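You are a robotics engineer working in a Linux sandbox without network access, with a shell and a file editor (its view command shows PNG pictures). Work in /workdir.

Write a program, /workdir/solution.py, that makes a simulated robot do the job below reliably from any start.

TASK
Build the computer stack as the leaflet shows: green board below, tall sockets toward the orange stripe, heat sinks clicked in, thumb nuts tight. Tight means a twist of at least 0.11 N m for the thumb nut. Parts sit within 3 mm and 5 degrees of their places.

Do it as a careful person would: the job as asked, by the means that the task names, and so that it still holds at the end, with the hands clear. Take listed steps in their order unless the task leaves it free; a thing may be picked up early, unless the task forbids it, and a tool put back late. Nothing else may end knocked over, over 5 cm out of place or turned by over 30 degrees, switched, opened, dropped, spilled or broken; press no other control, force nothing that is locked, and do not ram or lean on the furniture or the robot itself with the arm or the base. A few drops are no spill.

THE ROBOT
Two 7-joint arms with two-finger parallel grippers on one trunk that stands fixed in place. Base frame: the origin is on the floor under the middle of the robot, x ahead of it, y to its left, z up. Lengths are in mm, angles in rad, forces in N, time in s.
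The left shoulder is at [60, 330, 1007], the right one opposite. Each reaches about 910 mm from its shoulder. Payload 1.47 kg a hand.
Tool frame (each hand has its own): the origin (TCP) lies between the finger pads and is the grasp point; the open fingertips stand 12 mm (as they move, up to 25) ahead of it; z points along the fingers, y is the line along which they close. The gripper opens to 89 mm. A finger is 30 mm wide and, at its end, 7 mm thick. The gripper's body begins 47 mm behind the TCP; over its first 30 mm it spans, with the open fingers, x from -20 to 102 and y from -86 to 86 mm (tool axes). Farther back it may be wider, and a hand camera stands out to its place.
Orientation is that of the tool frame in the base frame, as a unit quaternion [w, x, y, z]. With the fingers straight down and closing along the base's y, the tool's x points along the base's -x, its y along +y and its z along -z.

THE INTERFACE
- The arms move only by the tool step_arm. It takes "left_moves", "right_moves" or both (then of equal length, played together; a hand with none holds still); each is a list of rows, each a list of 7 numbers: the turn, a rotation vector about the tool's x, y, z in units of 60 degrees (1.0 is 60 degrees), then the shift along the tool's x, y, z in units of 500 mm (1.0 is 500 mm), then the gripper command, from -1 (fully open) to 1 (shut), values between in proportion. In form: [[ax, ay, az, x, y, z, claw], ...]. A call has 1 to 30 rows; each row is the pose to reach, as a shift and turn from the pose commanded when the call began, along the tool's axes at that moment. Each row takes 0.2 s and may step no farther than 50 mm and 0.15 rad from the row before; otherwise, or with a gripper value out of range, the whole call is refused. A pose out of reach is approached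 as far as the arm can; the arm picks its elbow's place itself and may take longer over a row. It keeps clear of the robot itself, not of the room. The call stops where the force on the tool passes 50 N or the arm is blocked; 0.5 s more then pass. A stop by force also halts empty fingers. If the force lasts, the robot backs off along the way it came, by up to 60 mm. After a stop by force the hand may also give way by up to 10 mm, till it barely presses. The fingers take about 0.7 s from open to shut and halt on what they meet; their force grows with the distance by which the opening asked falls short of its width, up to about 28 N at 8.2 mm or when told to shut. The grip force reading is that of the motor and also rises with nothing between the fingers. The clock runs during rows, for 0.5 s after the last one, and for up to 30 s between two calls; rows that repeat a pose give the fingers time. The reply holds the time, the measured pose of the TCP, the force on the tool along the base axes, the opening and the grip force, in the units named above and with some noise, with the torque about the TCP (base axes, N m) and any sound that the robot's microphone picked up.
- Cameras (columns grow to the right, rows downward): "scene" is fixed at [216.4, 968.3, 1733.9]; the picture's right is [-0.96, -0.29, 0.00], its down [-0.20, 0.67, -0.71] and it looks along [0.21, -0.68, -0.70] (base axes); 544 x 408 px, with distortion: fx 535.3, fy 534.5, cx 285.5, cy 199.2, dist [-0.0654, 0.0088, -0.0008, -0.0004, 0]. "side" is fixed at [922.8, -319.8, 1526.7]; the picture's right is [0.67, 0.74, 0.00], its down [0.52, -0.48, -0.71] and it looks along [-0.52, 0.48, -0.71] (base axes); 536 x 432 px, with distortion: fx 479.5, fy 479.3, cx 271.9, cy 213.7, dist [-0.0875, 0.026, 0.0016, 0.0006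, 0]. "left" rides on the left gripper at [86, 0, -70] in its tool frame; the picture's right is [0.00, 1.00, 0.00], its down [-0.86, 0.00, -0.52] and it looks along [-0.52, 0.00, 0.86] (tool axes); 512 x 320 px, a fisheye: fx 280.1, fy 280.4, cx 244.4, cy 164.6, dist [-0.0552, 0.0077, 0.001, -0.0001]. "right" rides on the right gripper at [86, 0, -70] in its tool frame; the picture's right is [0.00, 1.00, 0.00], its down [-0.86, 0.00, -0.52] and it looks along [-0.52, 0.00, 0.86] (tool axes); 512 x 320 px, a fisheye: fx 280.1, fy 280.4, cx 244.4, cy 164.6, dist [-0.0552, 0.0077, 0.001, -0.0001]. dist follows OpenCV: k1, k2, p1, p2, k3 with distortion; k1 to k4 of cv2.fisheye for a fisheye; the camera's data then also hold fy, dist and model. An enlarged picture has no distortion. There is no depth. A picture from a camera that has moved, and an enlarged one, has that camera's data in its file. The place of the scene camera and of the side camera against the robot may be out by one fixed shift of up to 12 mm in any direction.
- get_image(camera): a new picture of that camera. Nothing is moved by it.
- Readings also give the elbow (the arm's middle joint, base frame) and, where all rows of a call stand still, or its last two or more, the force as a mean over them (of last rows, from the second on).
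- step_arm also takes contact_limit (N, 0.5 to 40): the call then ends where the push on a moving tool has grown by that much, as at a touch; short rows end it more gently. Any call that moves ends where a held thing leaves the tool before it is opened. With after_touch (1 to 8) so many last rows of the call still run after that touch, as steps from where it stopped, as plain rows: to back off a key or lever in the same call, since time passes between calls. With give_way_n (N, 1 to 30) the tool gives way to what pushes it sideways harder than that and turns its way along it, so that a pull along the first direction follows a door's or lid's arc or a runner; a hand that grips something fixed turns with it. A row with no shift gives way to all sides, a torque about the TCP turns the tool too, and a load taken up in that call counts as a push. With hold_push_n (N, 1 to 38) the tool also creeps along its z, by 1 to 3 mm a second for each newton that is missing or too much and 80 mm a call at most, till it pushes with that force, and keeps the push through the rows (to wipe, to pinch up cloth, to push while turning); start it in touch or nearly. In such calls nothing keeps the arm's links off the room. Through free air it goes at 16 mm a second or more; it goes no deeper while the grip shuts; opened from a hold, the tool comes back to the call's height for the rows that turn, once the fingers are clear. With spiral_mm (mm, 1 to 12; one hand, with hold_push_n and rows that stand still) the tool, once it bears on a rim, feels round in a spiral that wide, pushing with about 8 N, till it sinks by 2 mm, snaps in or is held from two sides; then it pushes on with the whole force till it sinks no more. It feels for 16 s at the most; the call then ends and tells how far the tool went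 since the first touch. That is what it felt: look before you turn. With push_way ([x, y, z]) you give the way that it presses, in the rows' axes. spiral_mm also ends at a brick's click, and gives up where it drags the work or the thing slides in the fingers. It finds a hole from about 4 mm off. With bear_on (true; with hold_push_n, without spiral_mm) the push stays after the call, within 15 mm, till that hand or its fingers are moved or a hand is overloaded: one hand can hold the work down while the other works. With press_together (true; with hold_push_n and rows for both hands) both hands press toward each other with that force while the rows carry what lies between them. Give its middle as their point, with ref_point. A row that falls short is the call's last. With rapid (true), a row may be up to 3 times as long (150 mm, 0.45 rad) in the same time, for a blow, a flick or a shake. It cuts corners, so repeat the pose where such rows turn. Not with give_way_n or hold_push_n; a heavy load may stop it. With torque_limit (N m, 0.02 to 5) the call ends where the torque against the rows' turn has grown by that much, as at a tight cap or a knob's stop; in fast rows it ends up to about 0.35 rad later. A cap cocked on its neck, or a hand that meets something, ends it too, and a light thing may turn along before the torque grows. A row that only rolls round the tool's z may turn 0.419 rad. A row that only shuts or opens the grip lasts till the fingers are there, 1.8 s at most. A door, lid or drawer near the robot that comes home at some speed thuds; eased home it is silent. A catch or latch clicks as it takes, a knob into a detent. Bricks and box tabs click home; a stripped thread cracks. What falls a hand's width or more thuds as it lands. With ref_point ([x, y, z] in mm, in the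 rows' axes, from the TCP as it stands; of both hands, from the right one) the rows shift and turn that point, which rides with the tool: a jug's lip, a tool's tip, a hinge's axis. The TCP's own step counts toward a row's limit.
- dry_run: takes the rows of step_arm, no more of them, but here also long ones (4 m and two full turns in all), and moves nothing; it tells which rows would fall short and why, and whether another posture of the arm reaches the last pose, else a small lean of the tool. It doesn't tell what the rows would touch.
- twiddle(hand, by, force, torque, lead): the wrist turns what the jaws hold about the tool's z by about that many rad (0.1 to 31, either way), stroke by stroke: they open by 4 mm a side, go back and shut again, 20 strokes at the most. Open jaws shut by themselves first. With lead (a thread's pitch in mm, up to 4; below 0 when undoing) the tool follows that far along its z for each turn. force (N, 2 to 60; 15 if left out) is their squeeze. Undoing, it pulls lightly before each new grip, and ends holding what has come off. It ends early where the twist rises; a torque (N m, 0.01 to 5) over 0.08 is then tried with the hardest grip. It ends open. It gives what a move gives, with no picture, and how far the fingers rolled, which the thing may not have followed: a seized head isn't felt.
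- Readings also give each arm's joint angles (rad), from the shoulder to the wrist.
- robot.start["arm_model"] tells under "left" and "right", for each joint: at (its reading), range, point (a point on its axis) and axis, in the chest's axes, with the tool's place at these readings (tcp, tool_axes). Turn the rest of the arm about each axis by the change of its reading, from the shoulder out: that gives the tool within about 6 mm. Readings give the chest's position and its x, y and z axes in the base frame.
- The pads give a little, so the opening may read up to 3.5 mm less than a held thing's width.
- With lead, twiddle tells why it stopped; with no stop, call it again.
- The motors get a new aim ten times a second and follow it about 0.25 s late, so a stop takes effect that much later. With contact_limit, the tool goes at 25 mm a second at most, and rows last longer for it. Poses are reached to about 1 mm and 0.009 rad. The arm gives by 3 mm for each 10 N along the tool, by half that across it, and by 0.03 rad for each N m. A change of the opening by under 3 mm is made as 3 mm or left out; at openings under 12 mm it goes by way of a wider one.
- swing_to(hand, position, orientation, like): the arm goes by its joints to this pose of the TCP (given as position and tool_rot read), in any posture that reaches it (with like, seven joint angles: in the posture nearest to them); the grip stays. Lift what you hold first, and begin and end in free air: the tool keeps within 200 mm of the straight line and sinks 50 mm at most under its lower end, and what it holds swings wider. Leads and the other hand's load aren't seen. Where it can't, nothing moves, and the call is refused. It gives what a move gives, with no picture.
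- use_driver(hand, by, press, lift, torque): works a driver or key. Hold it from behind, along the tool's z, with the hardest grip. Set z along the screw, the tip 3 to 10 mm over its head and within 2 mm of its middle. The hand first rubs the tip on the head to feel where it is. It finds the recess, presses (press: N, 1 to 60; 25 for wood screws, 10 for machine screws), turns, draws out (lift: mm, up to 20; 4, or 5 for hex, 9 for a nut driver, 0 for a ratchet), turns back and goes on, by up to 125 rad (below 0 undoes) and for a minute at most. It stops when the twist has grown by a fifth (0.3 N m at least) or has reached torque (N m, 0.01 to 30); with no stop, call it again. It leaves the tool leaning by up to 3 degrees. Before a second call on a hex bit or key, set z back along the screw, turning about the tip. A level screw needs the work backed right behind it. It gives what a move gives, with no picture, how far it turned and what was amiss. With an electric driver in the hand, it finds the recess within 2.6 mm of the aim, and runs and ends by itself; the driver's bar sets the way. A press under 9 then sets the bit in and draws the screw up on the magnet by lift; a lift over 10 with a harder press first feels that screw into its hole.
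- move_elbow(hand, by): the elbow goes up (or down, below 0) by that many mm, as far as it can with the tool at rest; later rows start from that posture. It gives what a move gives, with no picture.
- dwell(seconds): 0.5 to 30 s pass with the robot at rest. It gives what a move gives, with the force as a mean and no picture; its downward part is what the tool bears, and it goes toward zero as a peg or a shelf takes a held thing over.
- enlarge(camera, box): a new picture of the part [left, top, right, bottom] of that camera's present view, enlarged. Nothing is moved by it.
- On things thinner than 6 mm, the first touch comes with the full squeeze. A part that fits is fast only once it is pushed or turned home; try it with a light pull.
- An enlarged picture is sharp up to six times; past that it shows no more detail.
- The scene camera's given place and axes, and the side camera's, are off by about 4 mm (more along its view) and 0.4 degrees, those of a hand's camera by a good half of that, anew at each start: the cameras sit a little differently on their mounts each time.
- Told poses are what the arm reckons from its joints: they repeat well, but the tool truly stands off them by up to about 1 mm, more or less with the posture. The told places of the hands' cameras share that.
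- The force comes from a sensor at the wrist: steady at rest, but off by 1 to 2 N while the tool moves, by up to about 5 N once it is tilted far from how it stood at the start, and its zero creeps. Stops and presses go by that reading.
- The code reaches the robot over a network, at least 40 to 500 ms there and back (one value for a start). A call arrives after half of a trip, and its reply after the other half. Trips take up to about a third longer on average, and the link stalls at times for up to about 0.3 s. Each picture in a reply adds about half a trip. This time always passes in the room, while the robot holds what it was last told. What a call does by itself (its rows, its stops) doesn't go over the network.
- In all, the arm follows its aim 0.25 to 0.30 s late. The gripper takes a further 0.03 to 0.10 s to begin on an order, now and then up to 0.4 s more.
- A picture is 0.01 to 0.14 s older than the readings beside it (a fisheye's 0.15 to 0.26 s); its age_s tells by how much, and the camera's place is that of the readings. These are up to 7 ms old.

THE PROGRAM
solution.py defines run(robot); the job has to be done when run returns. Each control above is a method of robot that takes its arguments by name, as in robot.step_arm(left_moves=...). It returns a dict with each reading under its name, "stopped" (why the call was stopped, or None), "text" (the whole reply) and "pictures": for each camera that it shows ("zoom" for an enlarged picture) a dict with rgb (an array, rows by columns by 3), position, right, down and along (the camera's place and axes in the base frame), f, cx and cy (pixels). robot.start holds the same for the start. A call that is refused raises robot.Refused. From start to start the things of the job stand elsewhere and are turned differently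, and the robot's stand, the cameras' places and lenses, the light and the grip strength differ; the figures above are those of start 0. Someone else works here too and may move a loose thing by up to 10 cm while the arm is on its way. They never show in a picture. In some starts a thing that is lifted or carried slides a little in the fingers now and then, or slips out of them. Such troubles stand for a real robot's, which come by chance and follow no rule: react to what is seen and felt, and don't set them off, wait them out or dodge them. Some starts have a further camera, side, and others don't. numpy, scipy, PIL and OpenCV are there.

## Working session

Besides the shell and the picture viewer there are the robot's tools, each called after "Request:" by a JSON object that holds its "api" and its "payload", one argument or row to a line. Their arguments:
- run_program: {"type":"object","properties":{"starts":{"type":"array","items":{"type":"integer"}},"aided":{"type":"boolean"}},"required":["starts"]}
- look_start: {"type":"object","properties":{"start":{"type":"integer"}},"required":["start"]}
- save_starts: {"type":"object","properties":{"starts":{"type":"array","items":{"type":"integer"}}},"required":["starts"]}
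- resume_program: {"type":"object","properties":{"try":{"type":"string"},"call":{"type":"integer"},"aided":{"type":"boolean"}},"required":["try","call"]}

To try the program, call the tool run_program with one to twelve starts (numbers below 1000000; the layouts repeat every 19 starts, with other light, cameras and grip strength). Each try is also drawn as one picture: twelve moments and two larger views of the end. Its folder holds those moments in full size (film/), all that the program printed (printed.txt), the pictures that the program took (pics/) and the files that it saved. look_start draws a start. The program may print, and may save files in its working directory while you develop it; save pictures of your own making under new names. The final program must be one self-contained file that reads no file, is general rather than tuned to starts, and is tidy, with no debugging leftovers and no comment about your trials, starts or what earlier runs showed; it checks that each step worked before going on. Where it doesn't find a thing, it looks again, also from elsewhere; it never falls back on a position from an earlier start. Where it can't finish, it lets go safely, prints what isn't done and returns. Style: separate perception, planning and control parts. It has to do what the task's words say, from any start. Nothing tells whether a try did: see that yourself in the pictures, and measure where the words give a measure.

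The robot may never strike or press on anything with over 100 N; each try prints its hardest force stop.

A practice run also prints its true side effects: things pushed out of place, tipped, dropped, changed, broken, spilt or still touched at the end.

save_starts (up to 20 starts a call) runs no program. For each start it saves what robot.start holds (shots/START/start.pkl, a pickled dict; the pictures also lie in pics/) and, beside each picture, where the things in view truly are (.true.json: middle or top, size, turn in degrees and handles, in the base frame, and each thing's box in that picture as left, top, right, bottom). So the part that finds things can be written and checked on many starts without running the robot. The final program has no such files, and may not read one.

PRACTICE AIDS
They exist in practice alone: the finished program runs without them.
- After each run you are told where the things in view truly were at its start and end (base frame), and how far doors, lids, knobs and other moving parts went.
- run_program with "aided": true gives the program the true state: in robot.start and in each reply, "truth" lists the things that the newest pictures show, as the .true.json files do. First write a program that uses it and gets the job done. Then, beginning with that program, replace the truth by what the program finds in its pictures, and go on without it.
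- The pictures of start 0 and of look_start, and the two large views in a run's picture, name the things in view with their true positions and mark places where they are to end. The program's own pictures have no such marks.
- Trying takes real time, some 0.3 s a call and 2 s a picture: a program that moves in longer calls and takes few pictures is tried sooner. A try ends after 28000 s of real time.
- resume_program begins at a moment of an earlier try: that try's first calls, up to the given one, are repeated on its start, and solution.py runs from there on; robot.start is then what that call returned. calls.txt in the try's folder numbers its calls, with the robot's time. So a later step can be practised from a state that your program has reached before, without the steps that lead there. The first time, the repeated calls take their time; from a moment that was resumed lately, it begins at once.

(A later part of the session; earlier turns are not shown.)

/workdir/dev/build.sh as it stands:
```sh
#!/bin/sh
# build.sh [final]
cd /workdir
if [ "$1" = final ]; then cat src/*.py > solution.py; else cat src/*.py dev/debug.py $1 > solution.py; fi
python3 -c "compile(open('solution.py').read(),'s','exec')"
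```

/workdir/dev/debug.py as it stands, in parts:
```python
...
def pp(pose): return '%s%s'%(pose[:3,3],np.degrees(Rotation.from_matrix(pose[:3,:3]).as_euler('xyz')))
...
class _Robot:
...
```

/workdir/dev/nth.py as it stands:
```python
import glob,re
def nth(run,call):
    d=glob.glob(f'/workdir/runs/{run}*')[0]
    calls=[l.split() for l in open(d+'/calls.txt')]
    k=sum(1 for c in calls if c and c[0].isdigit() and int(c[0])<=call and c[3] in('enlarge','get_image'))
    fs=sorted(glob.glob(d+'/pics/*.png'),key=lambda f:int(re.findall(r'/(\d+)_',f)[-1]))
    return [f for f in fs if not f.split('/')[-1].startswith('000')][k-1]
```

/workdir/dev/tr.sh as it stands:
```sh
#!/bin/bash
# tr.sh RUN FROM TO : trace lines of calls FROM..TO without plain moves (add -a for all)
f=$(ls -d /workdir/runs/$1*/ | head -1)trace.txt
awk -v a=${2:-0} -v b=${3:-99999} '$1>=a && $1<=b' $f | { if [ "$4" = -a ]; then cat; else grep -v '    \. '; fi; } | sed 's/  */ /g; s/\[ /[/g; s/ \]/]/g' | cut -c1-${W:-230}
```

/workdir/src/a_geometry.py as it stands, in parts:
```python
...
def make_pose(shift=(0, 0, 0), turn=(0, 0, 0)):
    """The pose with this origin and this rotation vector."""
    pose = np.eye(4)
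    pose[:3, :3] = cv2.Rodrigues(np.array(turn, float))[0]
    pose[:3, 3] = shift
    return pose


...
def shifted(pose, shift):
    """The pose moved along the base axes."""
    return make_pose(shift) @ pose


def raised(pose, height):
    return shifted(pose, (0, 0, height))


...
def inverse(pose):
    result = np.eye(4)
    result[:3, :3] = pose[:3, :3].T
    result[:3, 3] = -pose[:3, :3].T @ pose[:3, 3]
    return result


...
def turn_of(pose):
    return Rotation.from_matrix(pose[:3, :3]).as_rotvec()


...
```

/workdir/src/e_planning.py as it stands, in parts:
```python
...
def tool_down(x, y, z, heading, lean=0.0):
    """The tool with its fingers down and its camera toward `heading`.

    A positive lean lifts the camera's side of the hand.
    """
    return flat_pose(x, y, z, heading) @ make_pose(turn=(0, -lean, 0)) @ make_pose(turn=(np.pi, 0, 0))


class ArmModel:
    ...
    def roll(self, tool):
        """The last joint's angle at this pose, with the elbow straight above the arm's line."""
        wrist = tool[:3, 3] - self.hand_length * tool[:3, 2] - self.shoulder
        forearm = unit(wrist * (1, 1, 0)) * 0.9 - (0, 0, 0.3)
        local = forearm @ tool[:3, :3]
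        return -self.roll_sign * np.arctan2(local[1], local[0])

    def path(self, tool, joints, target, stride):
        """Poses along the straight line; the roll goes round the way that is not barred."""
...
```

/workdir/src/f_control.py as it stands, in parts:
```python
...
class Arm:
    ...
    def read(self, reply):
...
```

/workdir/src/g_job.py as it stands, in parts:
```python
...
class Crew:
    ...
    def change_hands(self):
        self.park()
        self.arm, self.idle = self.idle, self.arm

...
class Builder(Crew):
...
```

```bash
cd /workdir; W=150 dev/tr.sh 029_start25 770 889 | grep -v "match\|fit_pose" | head -70; cat dev/pp.py
```

```text
 773 1554.3 > overlook thumb nut 4
 775 1556.2 > seen_height thumb nut 4
 777 1556.2 < seen_height inf
 777 1556.2 > look_for_parts thumb nut 
 778 1564.0 > survey
 790 1582.5 < survey board [400. 222. 740.]; peg ho [519. -3. 740.]; thumb [451. 45. 740.]
 790 1582.5 > bring thumb nut 4
 790 1582.5 > next_transfer thumb nut 4 
 790 1582.5 < next_transfer L cost 2.5 tip (0, 0, 18) at [451.47 44.6 783.09][-180. -0.01 -90.] -> [282.76 35.94 838.29][-180. 0. -97.32]
 790 1582.5 > take 
 794 1591.6 l step 5 {'contact_limit': 8} [451.7 43.8 828.3] F [1. 0.1 0.3] Tz 0.01 w 29.6 q 0.1 0.3 0.5/-0.8 e1276 
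 798 1595.8 l step 5 {'contact_limit': 5} [450.9 40.5 802.9] F [1.1 0.5 0.8] Tz 0.0 w 29.6 q 0.2 0.3 0.5/-0.8 e1268 stopped in row 4 (left hand): TOUC
 798 1595.8 !! take the fingers met something on the way to the thumb nut
 798 1595.8 !! bring the fingers met something on the way to the thumb nut
 798 1595.8 > take_stock thumb nut 4
 798 1595.8 > free_hand
 802 1601.7 > overlook thumb nut 4
 806 1605.8 > seen_height thumb nut 4
 808 1605.8 < seen_height inf
 808 1605.8 > look_for_parts thumb nut 
 809 1613.5 > survey
 820 1627.3 < survey board [401. 221. 740.]; peg ho [522. -4. 740.]; thumb [453. 37. 740.]
 820 1627.3 > bring thumb nut 4
 820 1627.3 > next_transfer thumb nut 4 
 820 1627.3 < next_transfer L cost 2.6 tip (0, 0, 18) at [452.67 37. 783.09][-179.99 -0. -150.] -> [282.88 35.82 838.29][180. 0. -97.35]
 820 1627.3 > take 
 825 1640.6 l step 5 {'contact_limit': 8} [452.1 36.3 828.1] F [0.8 0. 0.2] Tz 0.02 w 28.4 q 0.4 0.3 0.3/-1.9 e1276 
 829 1645.4 l step 5 {'contact_limit': 5} [450.9 39.8 777.9] F [1. 0.4 0.2] Tz 0.02 w 28.4 q 0.4 0.4 0.3/-1.9 e1261 
 834 1651.7 > insert thumb nut 4 
 838 1658.0 l step 2 {'contact_limit': 8} [282.6 36.4 868.9] F [1.2 0.4 -0.1] Tz 0.01 w 18.8 q 0.4 -0.2 0.5/-0.9 e1303 
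 838 1658.0 > check_load
 839 1658.0 < check_load [-0.29 0.65 43.31][-179.91 0.2 -149.74]
 842 1665.1 l step 3 {'contact_limit': 6} [284.5 34.5 851.1] F [0.7 0.5 -0.1] Tz 0.02 w 18.8 q 0.4 -0.2 0.5/-0.9 e1304 
 844 1668.8 l step 8 {'contact_limit': 6} [284.5 34.4 839.] F [-0.4 1.7 5.2] Tz 0.01 w 18.8 q 0.4 -0.1 0.5/-0.8 e1303 
 844 1668.8 load in goal [0.14 -0.63 0.07][-0.16 -0.26 -0.46]
 844 1668.8 > check_load
 845 1668.8 < check_load [-0.42 0.27 43.31][-179.51 -0.03 -149.74]
 845 1668.8 load in goal [0.45 -0.9 0.07][0.24 -0.04 -0.46]
 845 1668.8 > secure thumb nut 4
 845 1668.8 > tighten thumb nut 4
 846 1688.3 l twid 0 {'by': 13.5, 'lead': 0.8, 'torque': 0.15} [284.7 34.2 835.7] F [2. 1.6 0.6] Tz 0.0 w 10.0 q 0.4 -0.1 0.6/0.4 e1303 the grip shut 
 846 1688.3 !! tighten the grip shut on nothing
 846 1688.3 !! secure the grip shut on nothing
 846 1688.3 > take_stock thumb nut 4
 846 1688.3 > free_hand
 850 1693.7 > overlook thumb nut 4
 852 1695.5 > seen_height thumb nut 4
 854 1695.5 < seen_height inf
 854 1695.5 > look_for_parts thumb nut 
 855 1702.7 > survey
 878 1739.2 < survey board [400. 221. 740.]; peg ho [519. -1. 740.]
 878 1739.2 > find_stray thumb nut 
 889 1755.9 stray thumb nut [284.7 34.2 755.42] [283.36 35.82 819.86][179.9 -0.17 154.86] 1.4s
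 889 1755.9 > bring thumb nut 4
 889 1755.9 > next_transfer thumb nut 4 
 889 1755.9 < next_transfer L cost 56.9 tip (0, 0, 20) at [268.91 55.83 811.73][-180. -51.57 -54.17] -> 
 889 1755.9 > take 
import sys,cv2,numpy as np
exec(open('/workdir/dev/nth.py').read())
ims=[cv2.imread(nth(sys.argv[1],int(c))) for c in sys.argv[2:]]
ims=[cv2.resize(i,None,fx=380/max(i.shape),fy=380/max(i.shape),interpolation=cv2.INTER_AREA) for i in ims]
ims=[np.pad(i,((0,382-i.shape[0]),(0,382-i.shape[1]),(0,0))) for i in ims]
for i,c in zip(ims,sys.argv[2:]): cv2.putText(i,c,(4,16),0,.6,(0,255,255),1)
while len(ims)%4 and len(ims)>4: ims.append(ims[0]*0)
cv2.imwrite('/tmp/m.png',np.vstack([np.hstack(ims[k:k+4]) for k in range(0,len(ims),4)]))
```

```bash
cd /workdir; cat src/b_parts.py | sed -n 1,284p
```

```text
# ======================================================================================
# The parts of the kit. Each has its origin under its middle; +x is the sockets' end of a
# board and the stripe's end of the base.
# ======================================================================================

STUDS = [(39.0, 24.0), (-39.0, 24.0), (-39.0, -24.0), (39.0, -24.0)]
PLATE_TOP, STANDOFF_TOP, STUD_TOP = 12.0, 22.0, 64.8
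BOARD_TOP, DIE_TOP, FRAME_TOP, SOCKET_TOP = 1.6, 3.3, 7.0, 15.8
SINK_WIDTH, SINK_HEIGHT = 28.0, 16.0
SLEEVE_WIDTH, SLEEVE_HEIGHT = 11.0, 30.0
NUT_WIDTH, NUT_HEIGHT, NUT_NECK = 19.0, 24.0, 14.0
REST_TOP, HOLDER_TOP = 17.0, 8.0
LEAFLET_WIDTH, LEAFLET_LENGTH, LEAFLET_SLOPE = 420.0, 297.0, 1.095


def base_shape():
    shape = Shape(1.5)
    shape.box((-61.7, 61.7), (-45.7, 45.7), (0, PLATE_TOP - 0.2), inset=3)
    shape.outline(rectangle((54, 58), (-22, 22)), PLATE_TOP)
    for x, y in STUDS:
        standoff = ring(4.5, 6, np.pi / 2) + (x, y)
        shape.outline(standoff, STANDOFF_TOP, walls=True)
        shape.outline(standoff, PLATE_TOP, walls=True, face=-Shape.UP)
        shape.posts(standoff, (PLATE_TOP, STANDOFF_TOP))
        shape.solid((x - 3.4, x + 3.4), (y - 2.6, y + 2.6), (PLATE_TOP, STANDOFF_TOP))
        shape.cylinder(x, y, 2.45, (STANDOFF_TOP, STUD_TOP - 1.2), top=False)
        shape.circle(x, y, STUD_TOP, 1.45)
    return shape


def board_shape():
    shape = Shape(1.5)
    shape.box((-44, 44), (-29, 29), (0, BOARD_TOP), inset=3, foot=True)
    for x, y in STUDS:
        shape.circle(x, y, BOARD_TOP, 3.0)
        shape.circle(x, y, BOARD_TOP, 4.6)
        shape.circle(x, y, 0, 3.0, face=-Shape.UP)
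    outer, inner = (-16.5, 16.5), (-14.25, 14.25)
    shape.outline(rectangle(outer, outer), FRAME_TOP, walls=True, inset=1)
    shape.outline(rectangle(inner, inner), FRAME_TOP, inset=1)
    for wall in ((outer[0], inner[0]), (inner[1], outer[1])):
        shape.solid(wall, outer, (BOARD_TOP, FRAME_TOP))
        shape.solid(outer, wall, (BOARD_TOP, FRAME_TOP))
    shape.box((-9, 9), (-9, 9), (BOARD_TOP, DIE_TOP))
    shape.box((-36, -23), (-7, 7), (BOARD_TOP, 2.8))
    shape.box((-26, 26), (23.5, 28.2), (BOARD_TOP, 9.7))
    for xs in ((-17.4, -2.6), (2.6, 17.4)):
        shape.box(xs, (-29, -20), (BOARD_TOP, 7.4), posts=True)
    shape.box((25, 44.9), (-15.5, 0.5), (BOARD_TOP, 14.8), posts=True)
    shape.box((28, 44.9), (2, 15.5), (BOARD_TOP, SOCKET_TOP), posts=True)
    return shape


def sink_shape():
    shape = Shape(0.8)
    sides, fin, web = (-SINK_WIDTH / 2, SINK_WIDTH / 2), 3.0, 4.0
    shape.solid(sides, sides, (0, web))
    shape.outline(rectangle(sides, sides), 0.3, walls=True, face=-Shape.UP)
    shape.posts(rectangle(sides, sides), (0, SINK_HEIGHT))
    shape.spacing = fin
    starts = np.linspace(sides[0], sides[1] - fin, 6)
    for x, y in itertools.product(starts, starts):
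        shape.box((x, x + fin), (y, y + fin), (web, SINK_HEIGHT))
    for out, along in itertools.product(ring(1.0, 4), [*starts[1:], *starts[:-1] + fin]):
        spot = sides[1] * out + along * out[::-1]
        shape.line((*spot, web), (*spot, SINK_HEIGHT), (*out, 0), (*out, 0), inset=1.5)
    return shape


def sleeve_shape():
    shape = Shape(0.8)
    shape.cylinder(0, 0, SLEEVE_WIDTH / 2, (0, SLEEVE_HEIGHT), foot=True)
    shape.circle(0, 0, SLEEVE_HEIGHT, 2.7)
    shape.circle(0, 0, 0, 2.7, face=-Shape.UP)
    return shape


def nut_shape():
    shape = Shape(0.8)
    shape.cylinder(0, 0, 4.9, (0, NUT_NECK), top=False, foot=True)
    shape.cylinder(0, 0, NUT_WIDTH / 2 - 0.2, (NUT_NECK, NUT_HEIGHT), foot=True)
    shape.circle(0, 0, NUT_HEIGHT, 2.7)
    shape.circle(0, 0, 0, 2.7, face=-Shape.UP)
    return shape


def holder_shape():
    shape = Shape(3.0)
    shape.box((-41.8, 41.8), (-85.8, 85.8), (0, HOLDER_TOP), inset=2)
    return shape


def pegs_shape():
    shape = Shape(1.5)
    for x, y in itertools.product((-23, 23), (-66, -22, 22, 66)):
        shape.cylinder(x, y, 2.2, (HOLDER_TOP, HOLDER_TOP + 8.2))
    return shape


def rest_shape():
    shape = Shape(3.0)
    shape.box((-39.8, 39.8), (-87.8, 87.8), (0, 5), inset=2)
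    for xs in ((-33, -27), (27, 33)):
        shape.box(xs, (-85, 85), (5, REST_TOP))
    return shape


def leaflet_shape():
    """The sheet with a margin and the room behind it; y runs up the sheet, z out of it."""
    shape = Shape(12.0)
    half, length = LEAFLET_WIDTH / 2 + 8, LEAFLET_LENGTH + 8
    shape.box((-half, half), (-8, length), (-100, 8), posts=True)
    return shape


BASE, BOARD, SINK, SLEEVE, NUT = base_shape(), board_shape(), sink_shape(), sleeve_shape(), nut_shape()
HOLDER, PEGS, REST, LEAFLET = holder_shape(), pegs_shape(), rest_shape(), leaflet_shape()


@dataclass(frozen=True)
class Grip:
    """Where the fingertips go on an upright part, and where the hand's camera may then face."""
    tip: tuple
    headings: tuple
    width: float
    play: float = 10.0
    cost: float = 0.0


@dataclass(frozen=True)
class Pinch:
    """A point of a part that the pads can take from any side, and the lines along which they close."""
    point: tuple
    axes: tuple
    width: float
    play: float = 10.0
    cost: float = 0.0


@dataclass(eq=False)
class Kind:
    """A kind of thing.

    It looks the same after a turn of `period` about the upright (0: after any turn). `paint`
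    holds points and normals of its faces of this `hue`, and `size` is their extent. It is set
    down at one of the `tilts`, from where it comes to rest nearer to upright.
    """
    name: str
    shape: Shape
    period: float
    spread: float = 14.0
    hue: float = None
    size: float = 34.0
    paint: np.ndarray = None
    grips: tuple = ()
    pinches: tuple = ()
    tilts: tuple = ()

    @property
    def span(self):
        """How far from a likely spot any of it may lie."""
        return self.spread + self.shape.radius()

    def like_turns(self):
        return headings(round(2 * np.pi / self.period) if self.period else 12)


THROUGH = ((0.0, 0.0, 1.0),)


def headings(count, first=0.0):
    return tuple(first + 2 * np.pi * np.arange(count) / count)


def level_axes(count):
    return tuple((x, y, 0.0) for x, y in ring(1.0, 2 * count)[:count])


def flat_paint(points, z, up=1):
    return np.array([[(x, y, z), (0, 0, up)] for x, y in points], float)


def round_paint(radius, heights):
    outs = ring(1.0, round(2 * np.pi * radius / 4))
    return np.array([[(*radius * out, z), (*out, 0)] for out in outs for z in heights])


def board_kind(name, hue):
    grid = np.array(list(itertools.product(np.arange(-42, 43, 7), np.arange(-26, 27, 6.5))))
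    bare = BOARD.distance(np.pad(grid, ((0, 0), (0, 1)), constant_values=BOARD_TOP + 1)) > 0.3
    paint = np.concatenate([flat_paint(grid[bare], BOARD_TOP), flat_paint(grid, 0, -1)])
    grips = (Grip((0, 0, -3), headings(2), 58, 12),
             Grip((0, 0, 1.8), headings(2), 57.3, 12, cost=2))
    pinches = (*(Pinch((x, 0, 0.8), ((0, 1, 0),), 58, 12, abs(x) / 15) for x in (-25, 0, 25)),
               Pinch((0, 24, 4.85), THROUGH, 9.7, 14, 2), Pinch((0, -23, 3.7), THROUGH, 7.4, 14, 2),
               Pinch((37, 0, 7.9), THROUGH, 15.8, 14, 2), Pinch((35, -7.5, 14.5), level_axes(1), 20, 5, 3))
    return Kind(name, BOARD, 2 * np.pi, 30, hue, 60, paint, grips, pinches, (0, 0.35, 0.7, 1.0, 1.3))


BASE_PLATE = Kind("base", BASE, 2 * np.pi, 70, 41, 12, flat_paint([(56, -15), (56, 0), (56, 15)], PLATE_TOP))
PEG_HOLDER = Kind("peg holder", HOLDER, np.pi, 85)
BOARD_REST = Kind("board rest", REST, np.pi, 75)
GREEN_BOARD, PURPLE_BOARD = board_kind("green board", 147), board_kind("purple board", -64)
HEAT_SINK = Kind(
    "heat sink", SINK, np.pi / 2,
    grips=(Grip((0, 0, 8), headings(4), SINK_WIDTH), Grip((0, 0, 5), headings(4), SINK_WIDTH, cost=0.3)),
    pinches=(Pinch((0, 0, 8), level_axes(2), SINK_WIDTH), Pinch((0, 0, 8), THROUGH, SINK_HEIGHT, cost=2)),
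    tilts=(0, np.pi / 2))
BRASS_SLEEVE = Kind(
    "sleeve", SLEEVE, 0, hue=69, size=14, paint=round_paint(SLEEVE_WIDTH / 2, np.arange(2, 30, 4.3)),
    grips=(Grip((0, 0, 18), headings(12), SLEEVE_WIDTH),),
    pinches=(*(Pinch((0, 0, z), level_axes(12), SLEEVE_WIDTH, 7) for z in (6, 15, 24)),
             Pinch((0, 0, 15), THROUGH, SLEEVE_HEIGHT, 7, 2)),
    tilts=(0, np.pi, np.pi / 2))
THUMB_NUT = Kind(
    "thumb nut", NUT, 0, hue=8, size=22,
    paint=np.concatenate([round_paint(4.9, (2, 6, 10)), round_paint(9.3, (16.5, 21.5)),
                          flat_paint(ring(6, 12), NUT_HEIGHT), flat_paint(ring(7, 10), NUT_NECK, -1)]),
    grips=(Grip((0, 0, 18), headings(12), NUT_WIDTH),),
    pinches=(Pinch((0, 0, 20), level_axes(12), NUT_WIDTH, 6), Pinch((0, 0, 6), level_axes(12), 9.8, 6, 1),
             Pinch((0, 0, 12), THROUGH, NUT_HEIGHT, 6, 2)),
    tilts=(0, np.pi / 2))
BOARDS = (GREEN_BOARD, PURPLE_BOARD)
STANDS = {BOARD_REST: BOARDS, PEG_HOLDER: (THUMB_NUT, BRASS_SLEEVE)}


@dataclass(eq=False)
class Step:
    """A part's seat in the frame of the base, and the height at which its way in begins.

    Until it is made fast the part `lands` that far over its seat, give or take the `leeway`.
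    """
    name: str
    kind: Kind
    seat: tuple
    mouth: float
    lands: float = 0.0
    leeway: float = 3.0


def leaflet_steps():
    upper = STANDOFF_TOP + BOARD_TOP + SLEEVE_HEIGHT
    return [
        Step("green board", GREEN_BOARD, (0, 0, STANDOFF_TOP), STUD_TOP),
        Step("lower heat sink", HEAT_SINK, (0, 0, STANDOFF_TOP + DIE_TOP), STANDOFF_TOP + FRAME_TOP,
             1.3, 1.4),
        *(Step(f"sleeve {n}", BRASS_SLEEVE, (*stud, STANDOFF_TOP + BOARD_TOP), STUD_TOP)
          for n, stud in enumerate(STUDS, 1)),
        Step("purple board", PURPLE_BOARD, (0, 0, upper), STUD_TOP),
        Step("upper heat sink", HEAT_SINK, (0, 0, upper + DIE_TOP), upper + FRAME_TOP, 1.3, 1.4),
        *(Step(f"thumb nut {n}", THUMB_NUT, (*STUDS[index], upper + BOARD_TOP), STUD_TOP, 4.5, 2.3)
          for n, index in enumerate((0, 2, 1, 3), 1))]


FULL_OPENING, EMPTY_OPENING, FINGER_WIDTH = 88.8, 3.0, 30.0
OPEN_HAND = Grip((0, 0, 0), (), FULL_OPENING, 0)
PLATE_TOUCH = Grip((0, 0, PLATE_TOP), headings(2), 27)


def fingertip(opening):
    """How far the fingertips stand ahead of the TCP."""
    return float(np.interp(opening, (12.7, 26.7, 44.0, 58.1, 75.9, 88.8),
                           (24.8, 24.5, 23.2, 21.0, 16.5, 11.6)))


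@functools.lru_cache(maxsize=64)
def hand_shape(opening):
    """The gripper with its camera, in the tool frame."""
    shape, half, tip = Shape(4.0), opening / 2, fingertip(opening)
    for side in (-1, 1):
        for width, inner, outer, zs in ((15, 0, 7, (tip - 10, tip)),
                                        (15, 0, 13, (tip - 40, tip - 10)),
                                        (15, 0, 20, (tip - 52, tip - 40)),
                                        (8, 0, 46, (tip - 85, tip - 52))):
            shape.box((-width, width), sorted((side * (half + inner), side * (half + outer))), zs,
                      foot=True, posts=True)
    for xs, ys, zs in (((-30, 30), (-53, 53), (-150, -47)),
                       ((-58, -30), (-20, 20), (-118, -72)),
                       ((68, 104), (-16, 16), (-92, -54)),
                       ((-55, 55), (-55, 55), (-290, -150))):
        shape.box(xs, ys, zs, foot=True, posts=True)
    return shape
```

```bash
cd /workdir; cat dev/nth.py; grep -n "enlarge" runs/029_start25/calls.txt | awk -F'[: ]' '$2>=700 && $2<=892 {printf "%s ", $2}'; echo; W=150 dev/tr.sh 029_start25 700 846 | grep  "NUT" | cut -c1-120 | head -60
```

```text
import glob,re
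def nth(run,call):
    d=glob.glob(f'/workdir/runs/{run}*')[0]
    calls=[l.split() for l in open(d+'/calls.txt')]
    k=sum(1 for c in calls if c and c[0].isdigit() and int(c[0])<=call and c[3] in('enlarge','get_image'))
    fs=sorted(glob.glob(d+'/pics/*.png'),key=lambda f:int(re.findall(r'/(\d+)_',f)[-1]))
    return [f for f in fs if not f.split('/')[-1].startswith('000')][k-1]
702 710 718 719 720 726 727 728 740 746 747 748 753 754 755 759 767 775 776 777 782 783 784 796 806 807 808 813 814 815 827 833 839 840 845 852 853 854 859 860 881 885 887 889 
 702 1445.9 match NUT 0.70 [452.26 37.25 740.42][-0.01 -0.01 0.] d [-0.46 -2.03 -8.] 0.1s
 702 1445.9 fit_pose NUT 0.53 [452.81 32.26 748.42][0. -0. 0.] d [-0.02 0.12 -0.] 0.0s
 710 1459.1 match NUT 0.48 [454.42 41.73 740.63][-0.09 0.48 0.] d [2.16 4.48 0.21] 0.1s
 728 1482.6 match NUT 0.66 [452.38 37.41 740.42][-0.01 -0. 0.] d [-0.32 -1.96 -8.] 0.1s
 728 1482.6 fit_pose NUT 0.53 [452.84 32.39 748.42][-0. 0. 0.] d [-0.08 0.07 -0.] 0.0s
 740 1504.7 match NUT 0.52 [452.72 40.13 737.42][-0.17 0.22 0.] d [0.34 2.72 -3.] 0.1s
 755 1524.2 match NUT 0.61 [455.56 41.01 740.42][-0.01 0. 0.] d [15.27 -0.95 -0.] 0.2s
 755 1524.2 fit_pose NUT 0.43 [460.34 40.82 748.42][-0.01 0.01 0.] d [-0.1 0.08 -0.] 0.0s
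 759 1530.7 match NUT 0.66 [451.69 44.47 740.42][-0.01 -0. 0.] d [0.11 1.32 -8.] 0.1s
 759 1530.7 fit_pose NUT 0.55 [452.47 49.37 748.42][-0.01 0. 0.] d [0.15 -0.22 -0.] 0.0s
 767 1545.6 match NUT 0.78 [451.49 40.05 734.55][-0.57 -0.02 0.] d [-0.2 -4.42 -5.87] 0.1s
 784 1569.5 match NUT 0.67 [451.47 44.59 740.42][-0.01 -0. 0.] d [1.1 -0.21 -8.] 0.2s
 784 1569.5 fit_pose NUT 0.56 [452.26 49.49 748.42][-0.01 0. 0.] d [0.17 -0.2 -0.] 0.0s
 796 1592.7 match NUT 0.79 [452.14 40.63 735.4][0.05 -0.54 0.] d [0.67 -3.97 -5.02] 0.1s
 815 1617.2 match NUT 0.67 [452.67 37. 740.42][-0.01 -0. 0.] d [-0.36 -1.99 -8.] 0.1s
 815 1617.2 fit_pose NUT 0.52 [453.17 32.01 748.42][0. 0. 0.] d [-0.06 0.15 -0.] 0.0s
 827 1641.7 match NUT 0.77 [450.93 40.36 735.49][-0.07 -0.03 0.] d [-1.74 3.37 -4.93] 0.1s
 833 1649.8 fit_pose NUT 0.77 [450.82 39.56 735.49][-0.07 -0.04 0.01] d [-0.11 -0.8 -0.] 0.0s
 839 1658.0 fit_pose NUT 0.70 [282.04 36.7 825.59][-0.03 -0.17 52.85] d [-0.48 0.64 -0.] 0.0s
 839 1658.0 fit_pose NUT 0.60 [282.02 35.92 827.54][0.59 -1.63 52.84] d [-0.5 -0.14 -1.05] 0.0s
 839 1658.0 fit_pose NUT 0.67 [282.15 36.73 825.68][-0.15 -0.5 52.85] d [-0.37 0.67 -1.41] 0.0s
 839 1658.0 fit_pose NUT 0.71 [282.21 37.06 825.1][-0.24 -0.24 52.85] d [-0.3 1. -0.49] 0.0s
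 839 1658.0 fit_pose NUT 0.69 [282.23 37.28 824.76][-0.26 -0.1 52.85] d [-0.29 1.22 0.67] 0.0s
 839 1658.0 fit_pose NUT 0.35 [283.22 35.69 817.8][-1.35 -2.32 52.87] d [0.7 -0.37 -0.3] 0.0s
 839 1658.0 fit_pose NUT 0.33 [283.22 35.96 816.59][-1.79 -1.23 52.87] d [0.7 -0.1 -0.] 0.0s
 839 1658.0 fit_pose NUT 0.34 [283.21 35.67 815.54][-2.7 0.52 52.83] d [0.69 -0.39 0.45] 0.0s
 839 1658.0 match NUT 0.72 [282.36 37.69 824.56][-0.2 -0.67 55.71] d [-0.15 1.63 -1.04] 0.1s
 839 1658.0 match NUT 0.69 [282.42 37.98 824.2][-0.18 -0.7 55.71] d [-0.1 1.92 1.61] 0.1s
 839 1658.0 match NUT 0.70 [282.48 38.25 823.87][-0.14 -0.73 49.98] d [-0.04 2.19 4.28] 0.1s
 839 1658.0 match NUT 0.52 [282.5 41.23 818.54][-0.98 2.1 47.09] d [-0.01 5.17 1.94] 0.1s
 839 1658.0 match NUT 0.43 [285.23 37.52 811.43][-6.44 1.08 55.67] d [2.71 1.46 -2.16] 0.1s
 839 1658.0 match NUT 0.65 [282.21 37.43 824.66][-0.12 -0.11 58.59] d [-0.31 1.37 -0.94] 0.1s
 839 1658.0 match NUT 0.70 [282.35 37.9 824.39][-0.01 -0.76 58.56] d [-0.17 1.84 -1.2] 0.1s
 839 1658.0 match NUT 0.51 [282.53 41.93 825.36][-5.15 7.41 46.85] d [0.01 5.87 -0.24] 0.1s
 839 1658.0 match NUT 0.67 [282.72 42.79 825.84][7.66 -15.99 57.32] d [0.2 6.73 0.24] 0.1s
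 845 1668.8 fit_pose NUT 0.85 [284.47 34.78 795.69][0.24 -0.04 52.2] d [0.4 0.08 -0.] 0.0s
 845 1668.8 fit_pose NUT 0.45 [284.21 34.79 800.11][-0.63 0.11 52.2] d [0.15 0.09 -0.08] 0.0s
 845 1668.8 fit_pose NUT 0.44 [283.79 34.42 799.22][1.26 -1.85 52.18] d [-0.28 -0.29 0.53] 0.0s
 845 1668.8 fit_pose NUT 0.80 [284.08 34.62 796.19][0.9 -0.02 52.2] d [0.01 -0.08 -1.01] 0.0s
 845 1668.8 fit_pose NUT 0.86 [284.53 35.09 795.28][0.25 0.05 52.2] d [0.46 0.39 -0.41] 0.0s
 845 1668.8 fit_pose NUT 0.81 [284.58 35.26 794.84][0.07 0.36 52.2] d [0.51 0.56 0.64] 0.0s
 845 1668.8 fit_pose NUT 0.45 [283.31 34.71 793.][0.35 0.33 52.2] d [-0.76 0.01 0.31] 0.0s
 845 1668.8 fit_pose NUT 0.34 [283.58 34.83 790.79][-0.24 -0.16 52.2] d [-0.49 0.13 -0.4] 0.0s
 845 1668.8 fit_pose NUT 0.34 [283.48 34.92 789.67][0.2 -0.2 52.2] d [-0.58 0.21 -0.02] 0.0s
 845 1668.8 fit_pose NUT 0.38 [283.67 34.6 787.96][-0.29 -0.75 52.2] d [-0.4 -0.1 -0.23] 0.0s
 845 1668.8 fit_pose NUT 0.44 [283.69 35.03 786.79][0.52 -0.86 52.2] d [-0.38 0.33 0.1] 0.0s
 845 1668.8 fit_pose NUT 0.32 [283.69 35.22 785.23][0.13 0.54 52.2] d [-0.38 0.52 0.03] 0.0s
 845 1668.8 fit_pose NUT 0.33 [283.86 34.72 783.36][-0.32 -1.03 52.2] d [-0.21 0.02 -0.33] 0.0s
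 845 1668.8 fit_pose NUT 0.34 [283.9 34.69 782.36][-0.36 -0.98 52.2] d [-0.17 -0.01 0.17] 0.0s
```

```bash
cd /workdir; python3 dev/pp.py 029_start25 702 767 796 827 839 845 854 885
```

```text
(no output)
```

View /tmp/m.png

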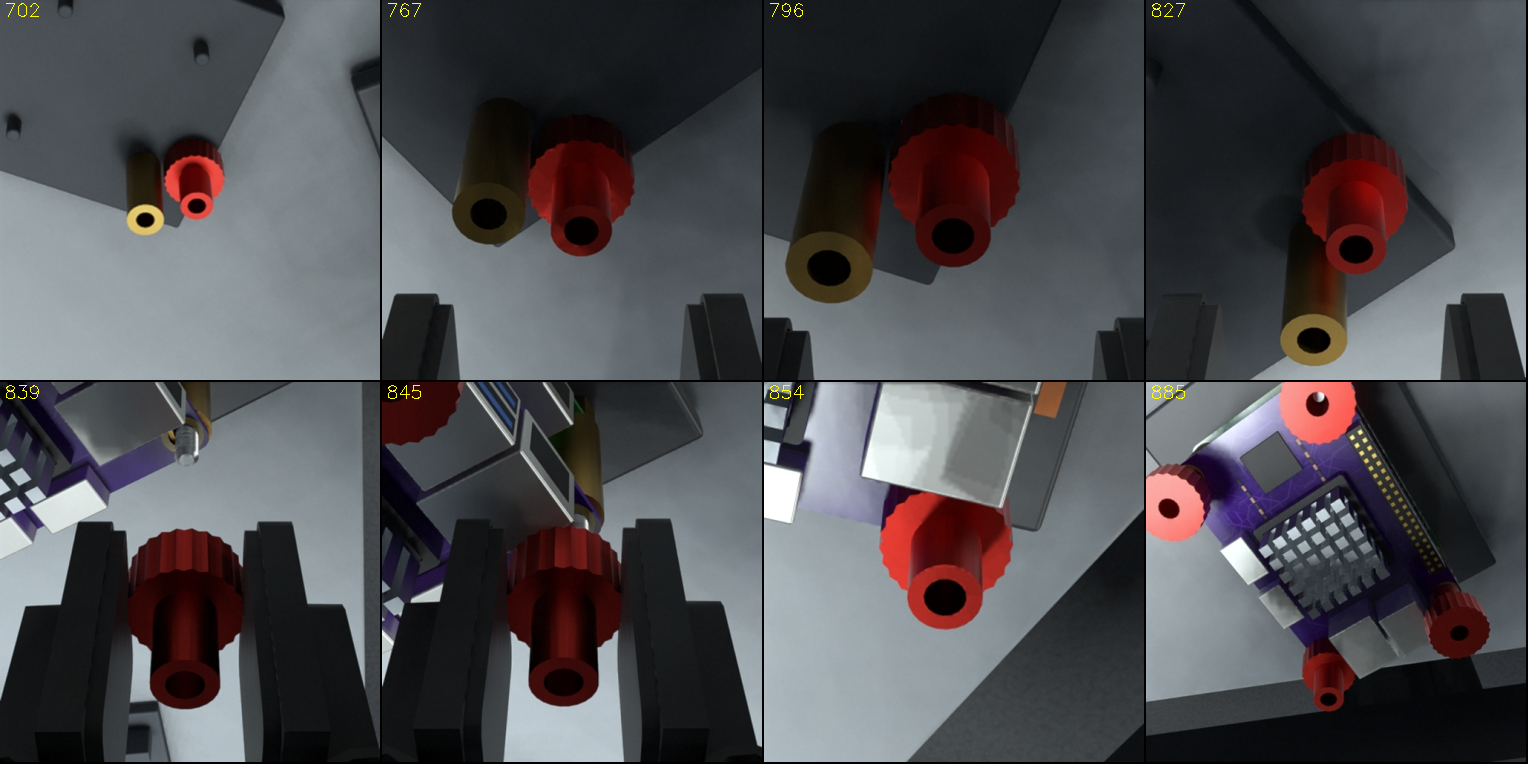

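```bash
cd /workdir
cat > dev/e13.py <<'E'

def run(robot):
    robot=_Robot(robot); B=Builder(robot); B.change_hands(); arm=B.arm
    def rows(poses):
        steps=[inverse(arm.tool)@p for p in poses]
        return np.array([[*(turn_of(t)/(np.pi/3)),*(t[:3,3]/500),-1.0] for t in steps]).tolist()
    def mv(p):
        ps=arm.model.path(arm.tool,arm.joints,p,35.)
        for k in range(0,len(ps),20):
            r=arm.read(robot.step_arm(left_moves=rows(ps[k:k+20])))
        print('MOVE',pp(arm.tool),arm.joints,r['text'][:330].split('left_position')[0].replace('\n',' '))
    def dry(p):
        r=robot.dry_run(left_moves=rows(arm.model.path(arm.tool,arm.joints,p,35.)[:30])); print('DRY',list(r),r['text'][:500])
    print(robot.start['arm_model']['left']['range'])
    mv(tool_down(259,34,950,-2.9))
    p=make_pose((249,84,930),Rotation.from_euler('xyz',[-180,-51.57,-54.17],degrees=True).as_rotvec())
    print('roll',arm.model.roll(p)); dry(p); mv(p); mv(raised(p,-40)); dry(raised(arm.tool,40)); mv(raised(arm.tool,40))
    mv(tool_down(482,99,950,-1.0))
    p=tool_down(140,-200,950,0.8); dry(p); mv(p); dry(raised(arm.tool,40)); mv(raised(arm.tool,40)); mv(shifted(arm.tool,(60,0,0)))
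E
dev/build.sh dev/e13.py
```

```text
(no output)
```

Request:
{"api": "run_program", "payload": {
  "starts": [25]
}}

```text
start 25: the program ran to its end; ended at 26 s after 14 calls; force stops 0; side effects: none; picture: runs/031_start25/film.png
truly, at the start (base frame, mm): stack base middle [327.0, 29.0, 772.0], turned -158.0 degrees; green circuit board middle [350.0, 220.0, 765.0], turned -90.0 degrees; purple circuit board middle [450.0, 221.0, 765.0], turned -90.0 degrees; brass sleeve middle [467.0, 41.0, 763.0], turned -111.0 degrees; brass sleeve middle [508.0, 26.0, 763.0], turned -111.0 degrees; brass sleeve middle [549.0, 10.0, 763.0], turned -111.0 degrees; brass sleeve middle [590.0, -6.0, 763.0], turned -111.0 degrees; heat sink middle [473.0, -128.0, 748.0], turned 68.0 degrees; heat sink middle [541.0, 215.0, 748.0], turned 65.0 degrees; thumb nut middle [450.0, -1.0, 760.0], turned 69.0 degrees; thumb nut middle [492.0, -17.0, 760.0], turned 69.0 degrees; thumb nut middle [533.0, -33.0, 760.0], turned 69.0 degrees; thumb nut middle [574.0, -49.0, 760.0], turned 69.0 degrees; board rest middle [400.0, 221.0, 748.0], turned -90.0 degrees; peg holder middle [520.0, -4.0, 748.0], turned -111.0 degrees; folded orange t-shirt middle [395.0, 395.0, 771.0], turned -89.0 degrees
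truly, at the end (base frame, mm): stack base middle [327.0, 29.0, 772.0], turned -158.0 degrees; green circuit board middle [350.0, 220.0, 765.0], turned -90.0 degrees; purple circuit board middle [450.0, 221.0, 765.0], turned -90.0 degrees; brass sleeve middle [467.0, 41.0, 763.0], turned -111.0 degrees; brass sleeve middle [508.0, 26.0, 763.0], turned -111.0 degrees; brass sleeve middle [549.0, 10.0, 763.0], turned -111.0 degrees; brass sleeve middle [590.0, -6.0, 763.0], turned -111.0 degrees; heat sink middle [473.0, -128.0, 748.0], turned 68.0 degrees; heat sink middle [541.0, 215.0, 748.0], turned 65.0 degrees; thumb nut middle [450.0, -1.0, 760.0], turned 69.0 degrees; thumb nut middle [492.0, -17.0, 760.0], turned 69.0 degrees; thumb nut middle [533.0, -33.0, 760.0], turned 69.0 degrees; thumb nut middle [574.0, -49.0, 760.0], turned 69.0 degrees; peg holder middle [520.0, -4.0, 748.0], turned -111.0 degrees
[[-3.05433, 3.05433], [-2.02458, 2.05949], [-3.05433, 3.05433], [-0.05236, 3.15905], [-3.05433, 3.05433], [-1.65806, 3.10669], [-3.05433, 3.05433]]
MOVE [258.7  34.  950. ][ 179.76   -0.09 -165.99] [ 0.81 -0.36  0.16  2.45  0.07  1.06 -1.97] t: 10.6 
roll -0.21512127526761168
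DRY ['stopped', 'text', 'left hand would fall short', 'pictures'] left hand would fall short: row 15, 16 (row 15: joint 4 at its end (1 is at the shoulder); short by 4.0 mm and 0.105 rad; another posture of the arm reaches the last pose)
MOVE [250.9  77.3 932.9][-167.37  -44.53  -72.33] [ 1.49 -1.49 -1.03  3.16 -1.57  0.83  0.56] t: 15.9 
MOVE [252.5  76.8 931. ][-167.33  -44.39  -71.71] [ 1.48 -1.45 -1.02  3.16 -1.57  0.79  0.59] t: 16.7 
DRY ['stopped', 'text', 'every row is in reach', 'pictures'] every row is in reach
MOVE [251.3  76.8 971.7][-167.35  -44.53  -71.71] [ 1.54 -1.52 -0.81  3.1  -1.33  0.9   0.54] t: 17.9 
MOVE [482.8  97.7 948.9][179.79   0.15 -57.9 ] [ 2.33 -0.88 -1.45  1.95 -0.88  1.42  0.12] t: 20.0 
DRY ['stopped', 'text', 'left hand would fall short', 'pictures'] left hand would fall short: row 13 (row 13: the arm would meet the other arm; short by 13.0 mm and 0.052 rad; no clear posture reaches the last pose from here; it does with the tool turned by [0.175, 0.192, 0.0] rad about the base axes)
MOVE [ 151.9 -193.2  950.1][179.98   0.26  43.33] [ 2.34  0.41 -1.09  1.81  0.4   1.16  1.87] t: 23.9 
DRY ['stopped', 'text', 'every row is in reach', 'pictures'] every row is in reach
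MOVE [ 150.6 -193.3  989.7][179.87   0.3   43.07] [ 2.37  0.38 -1.14  1.73  0.37  1.26  1.89] t: 25.0 
MOVE [ 210.4 -193.2  990.1][179.98   0.26  43.07] [ 2.19  0.43 -1.1   1.67  0.41  1.29  1.77] t: 26.1
```

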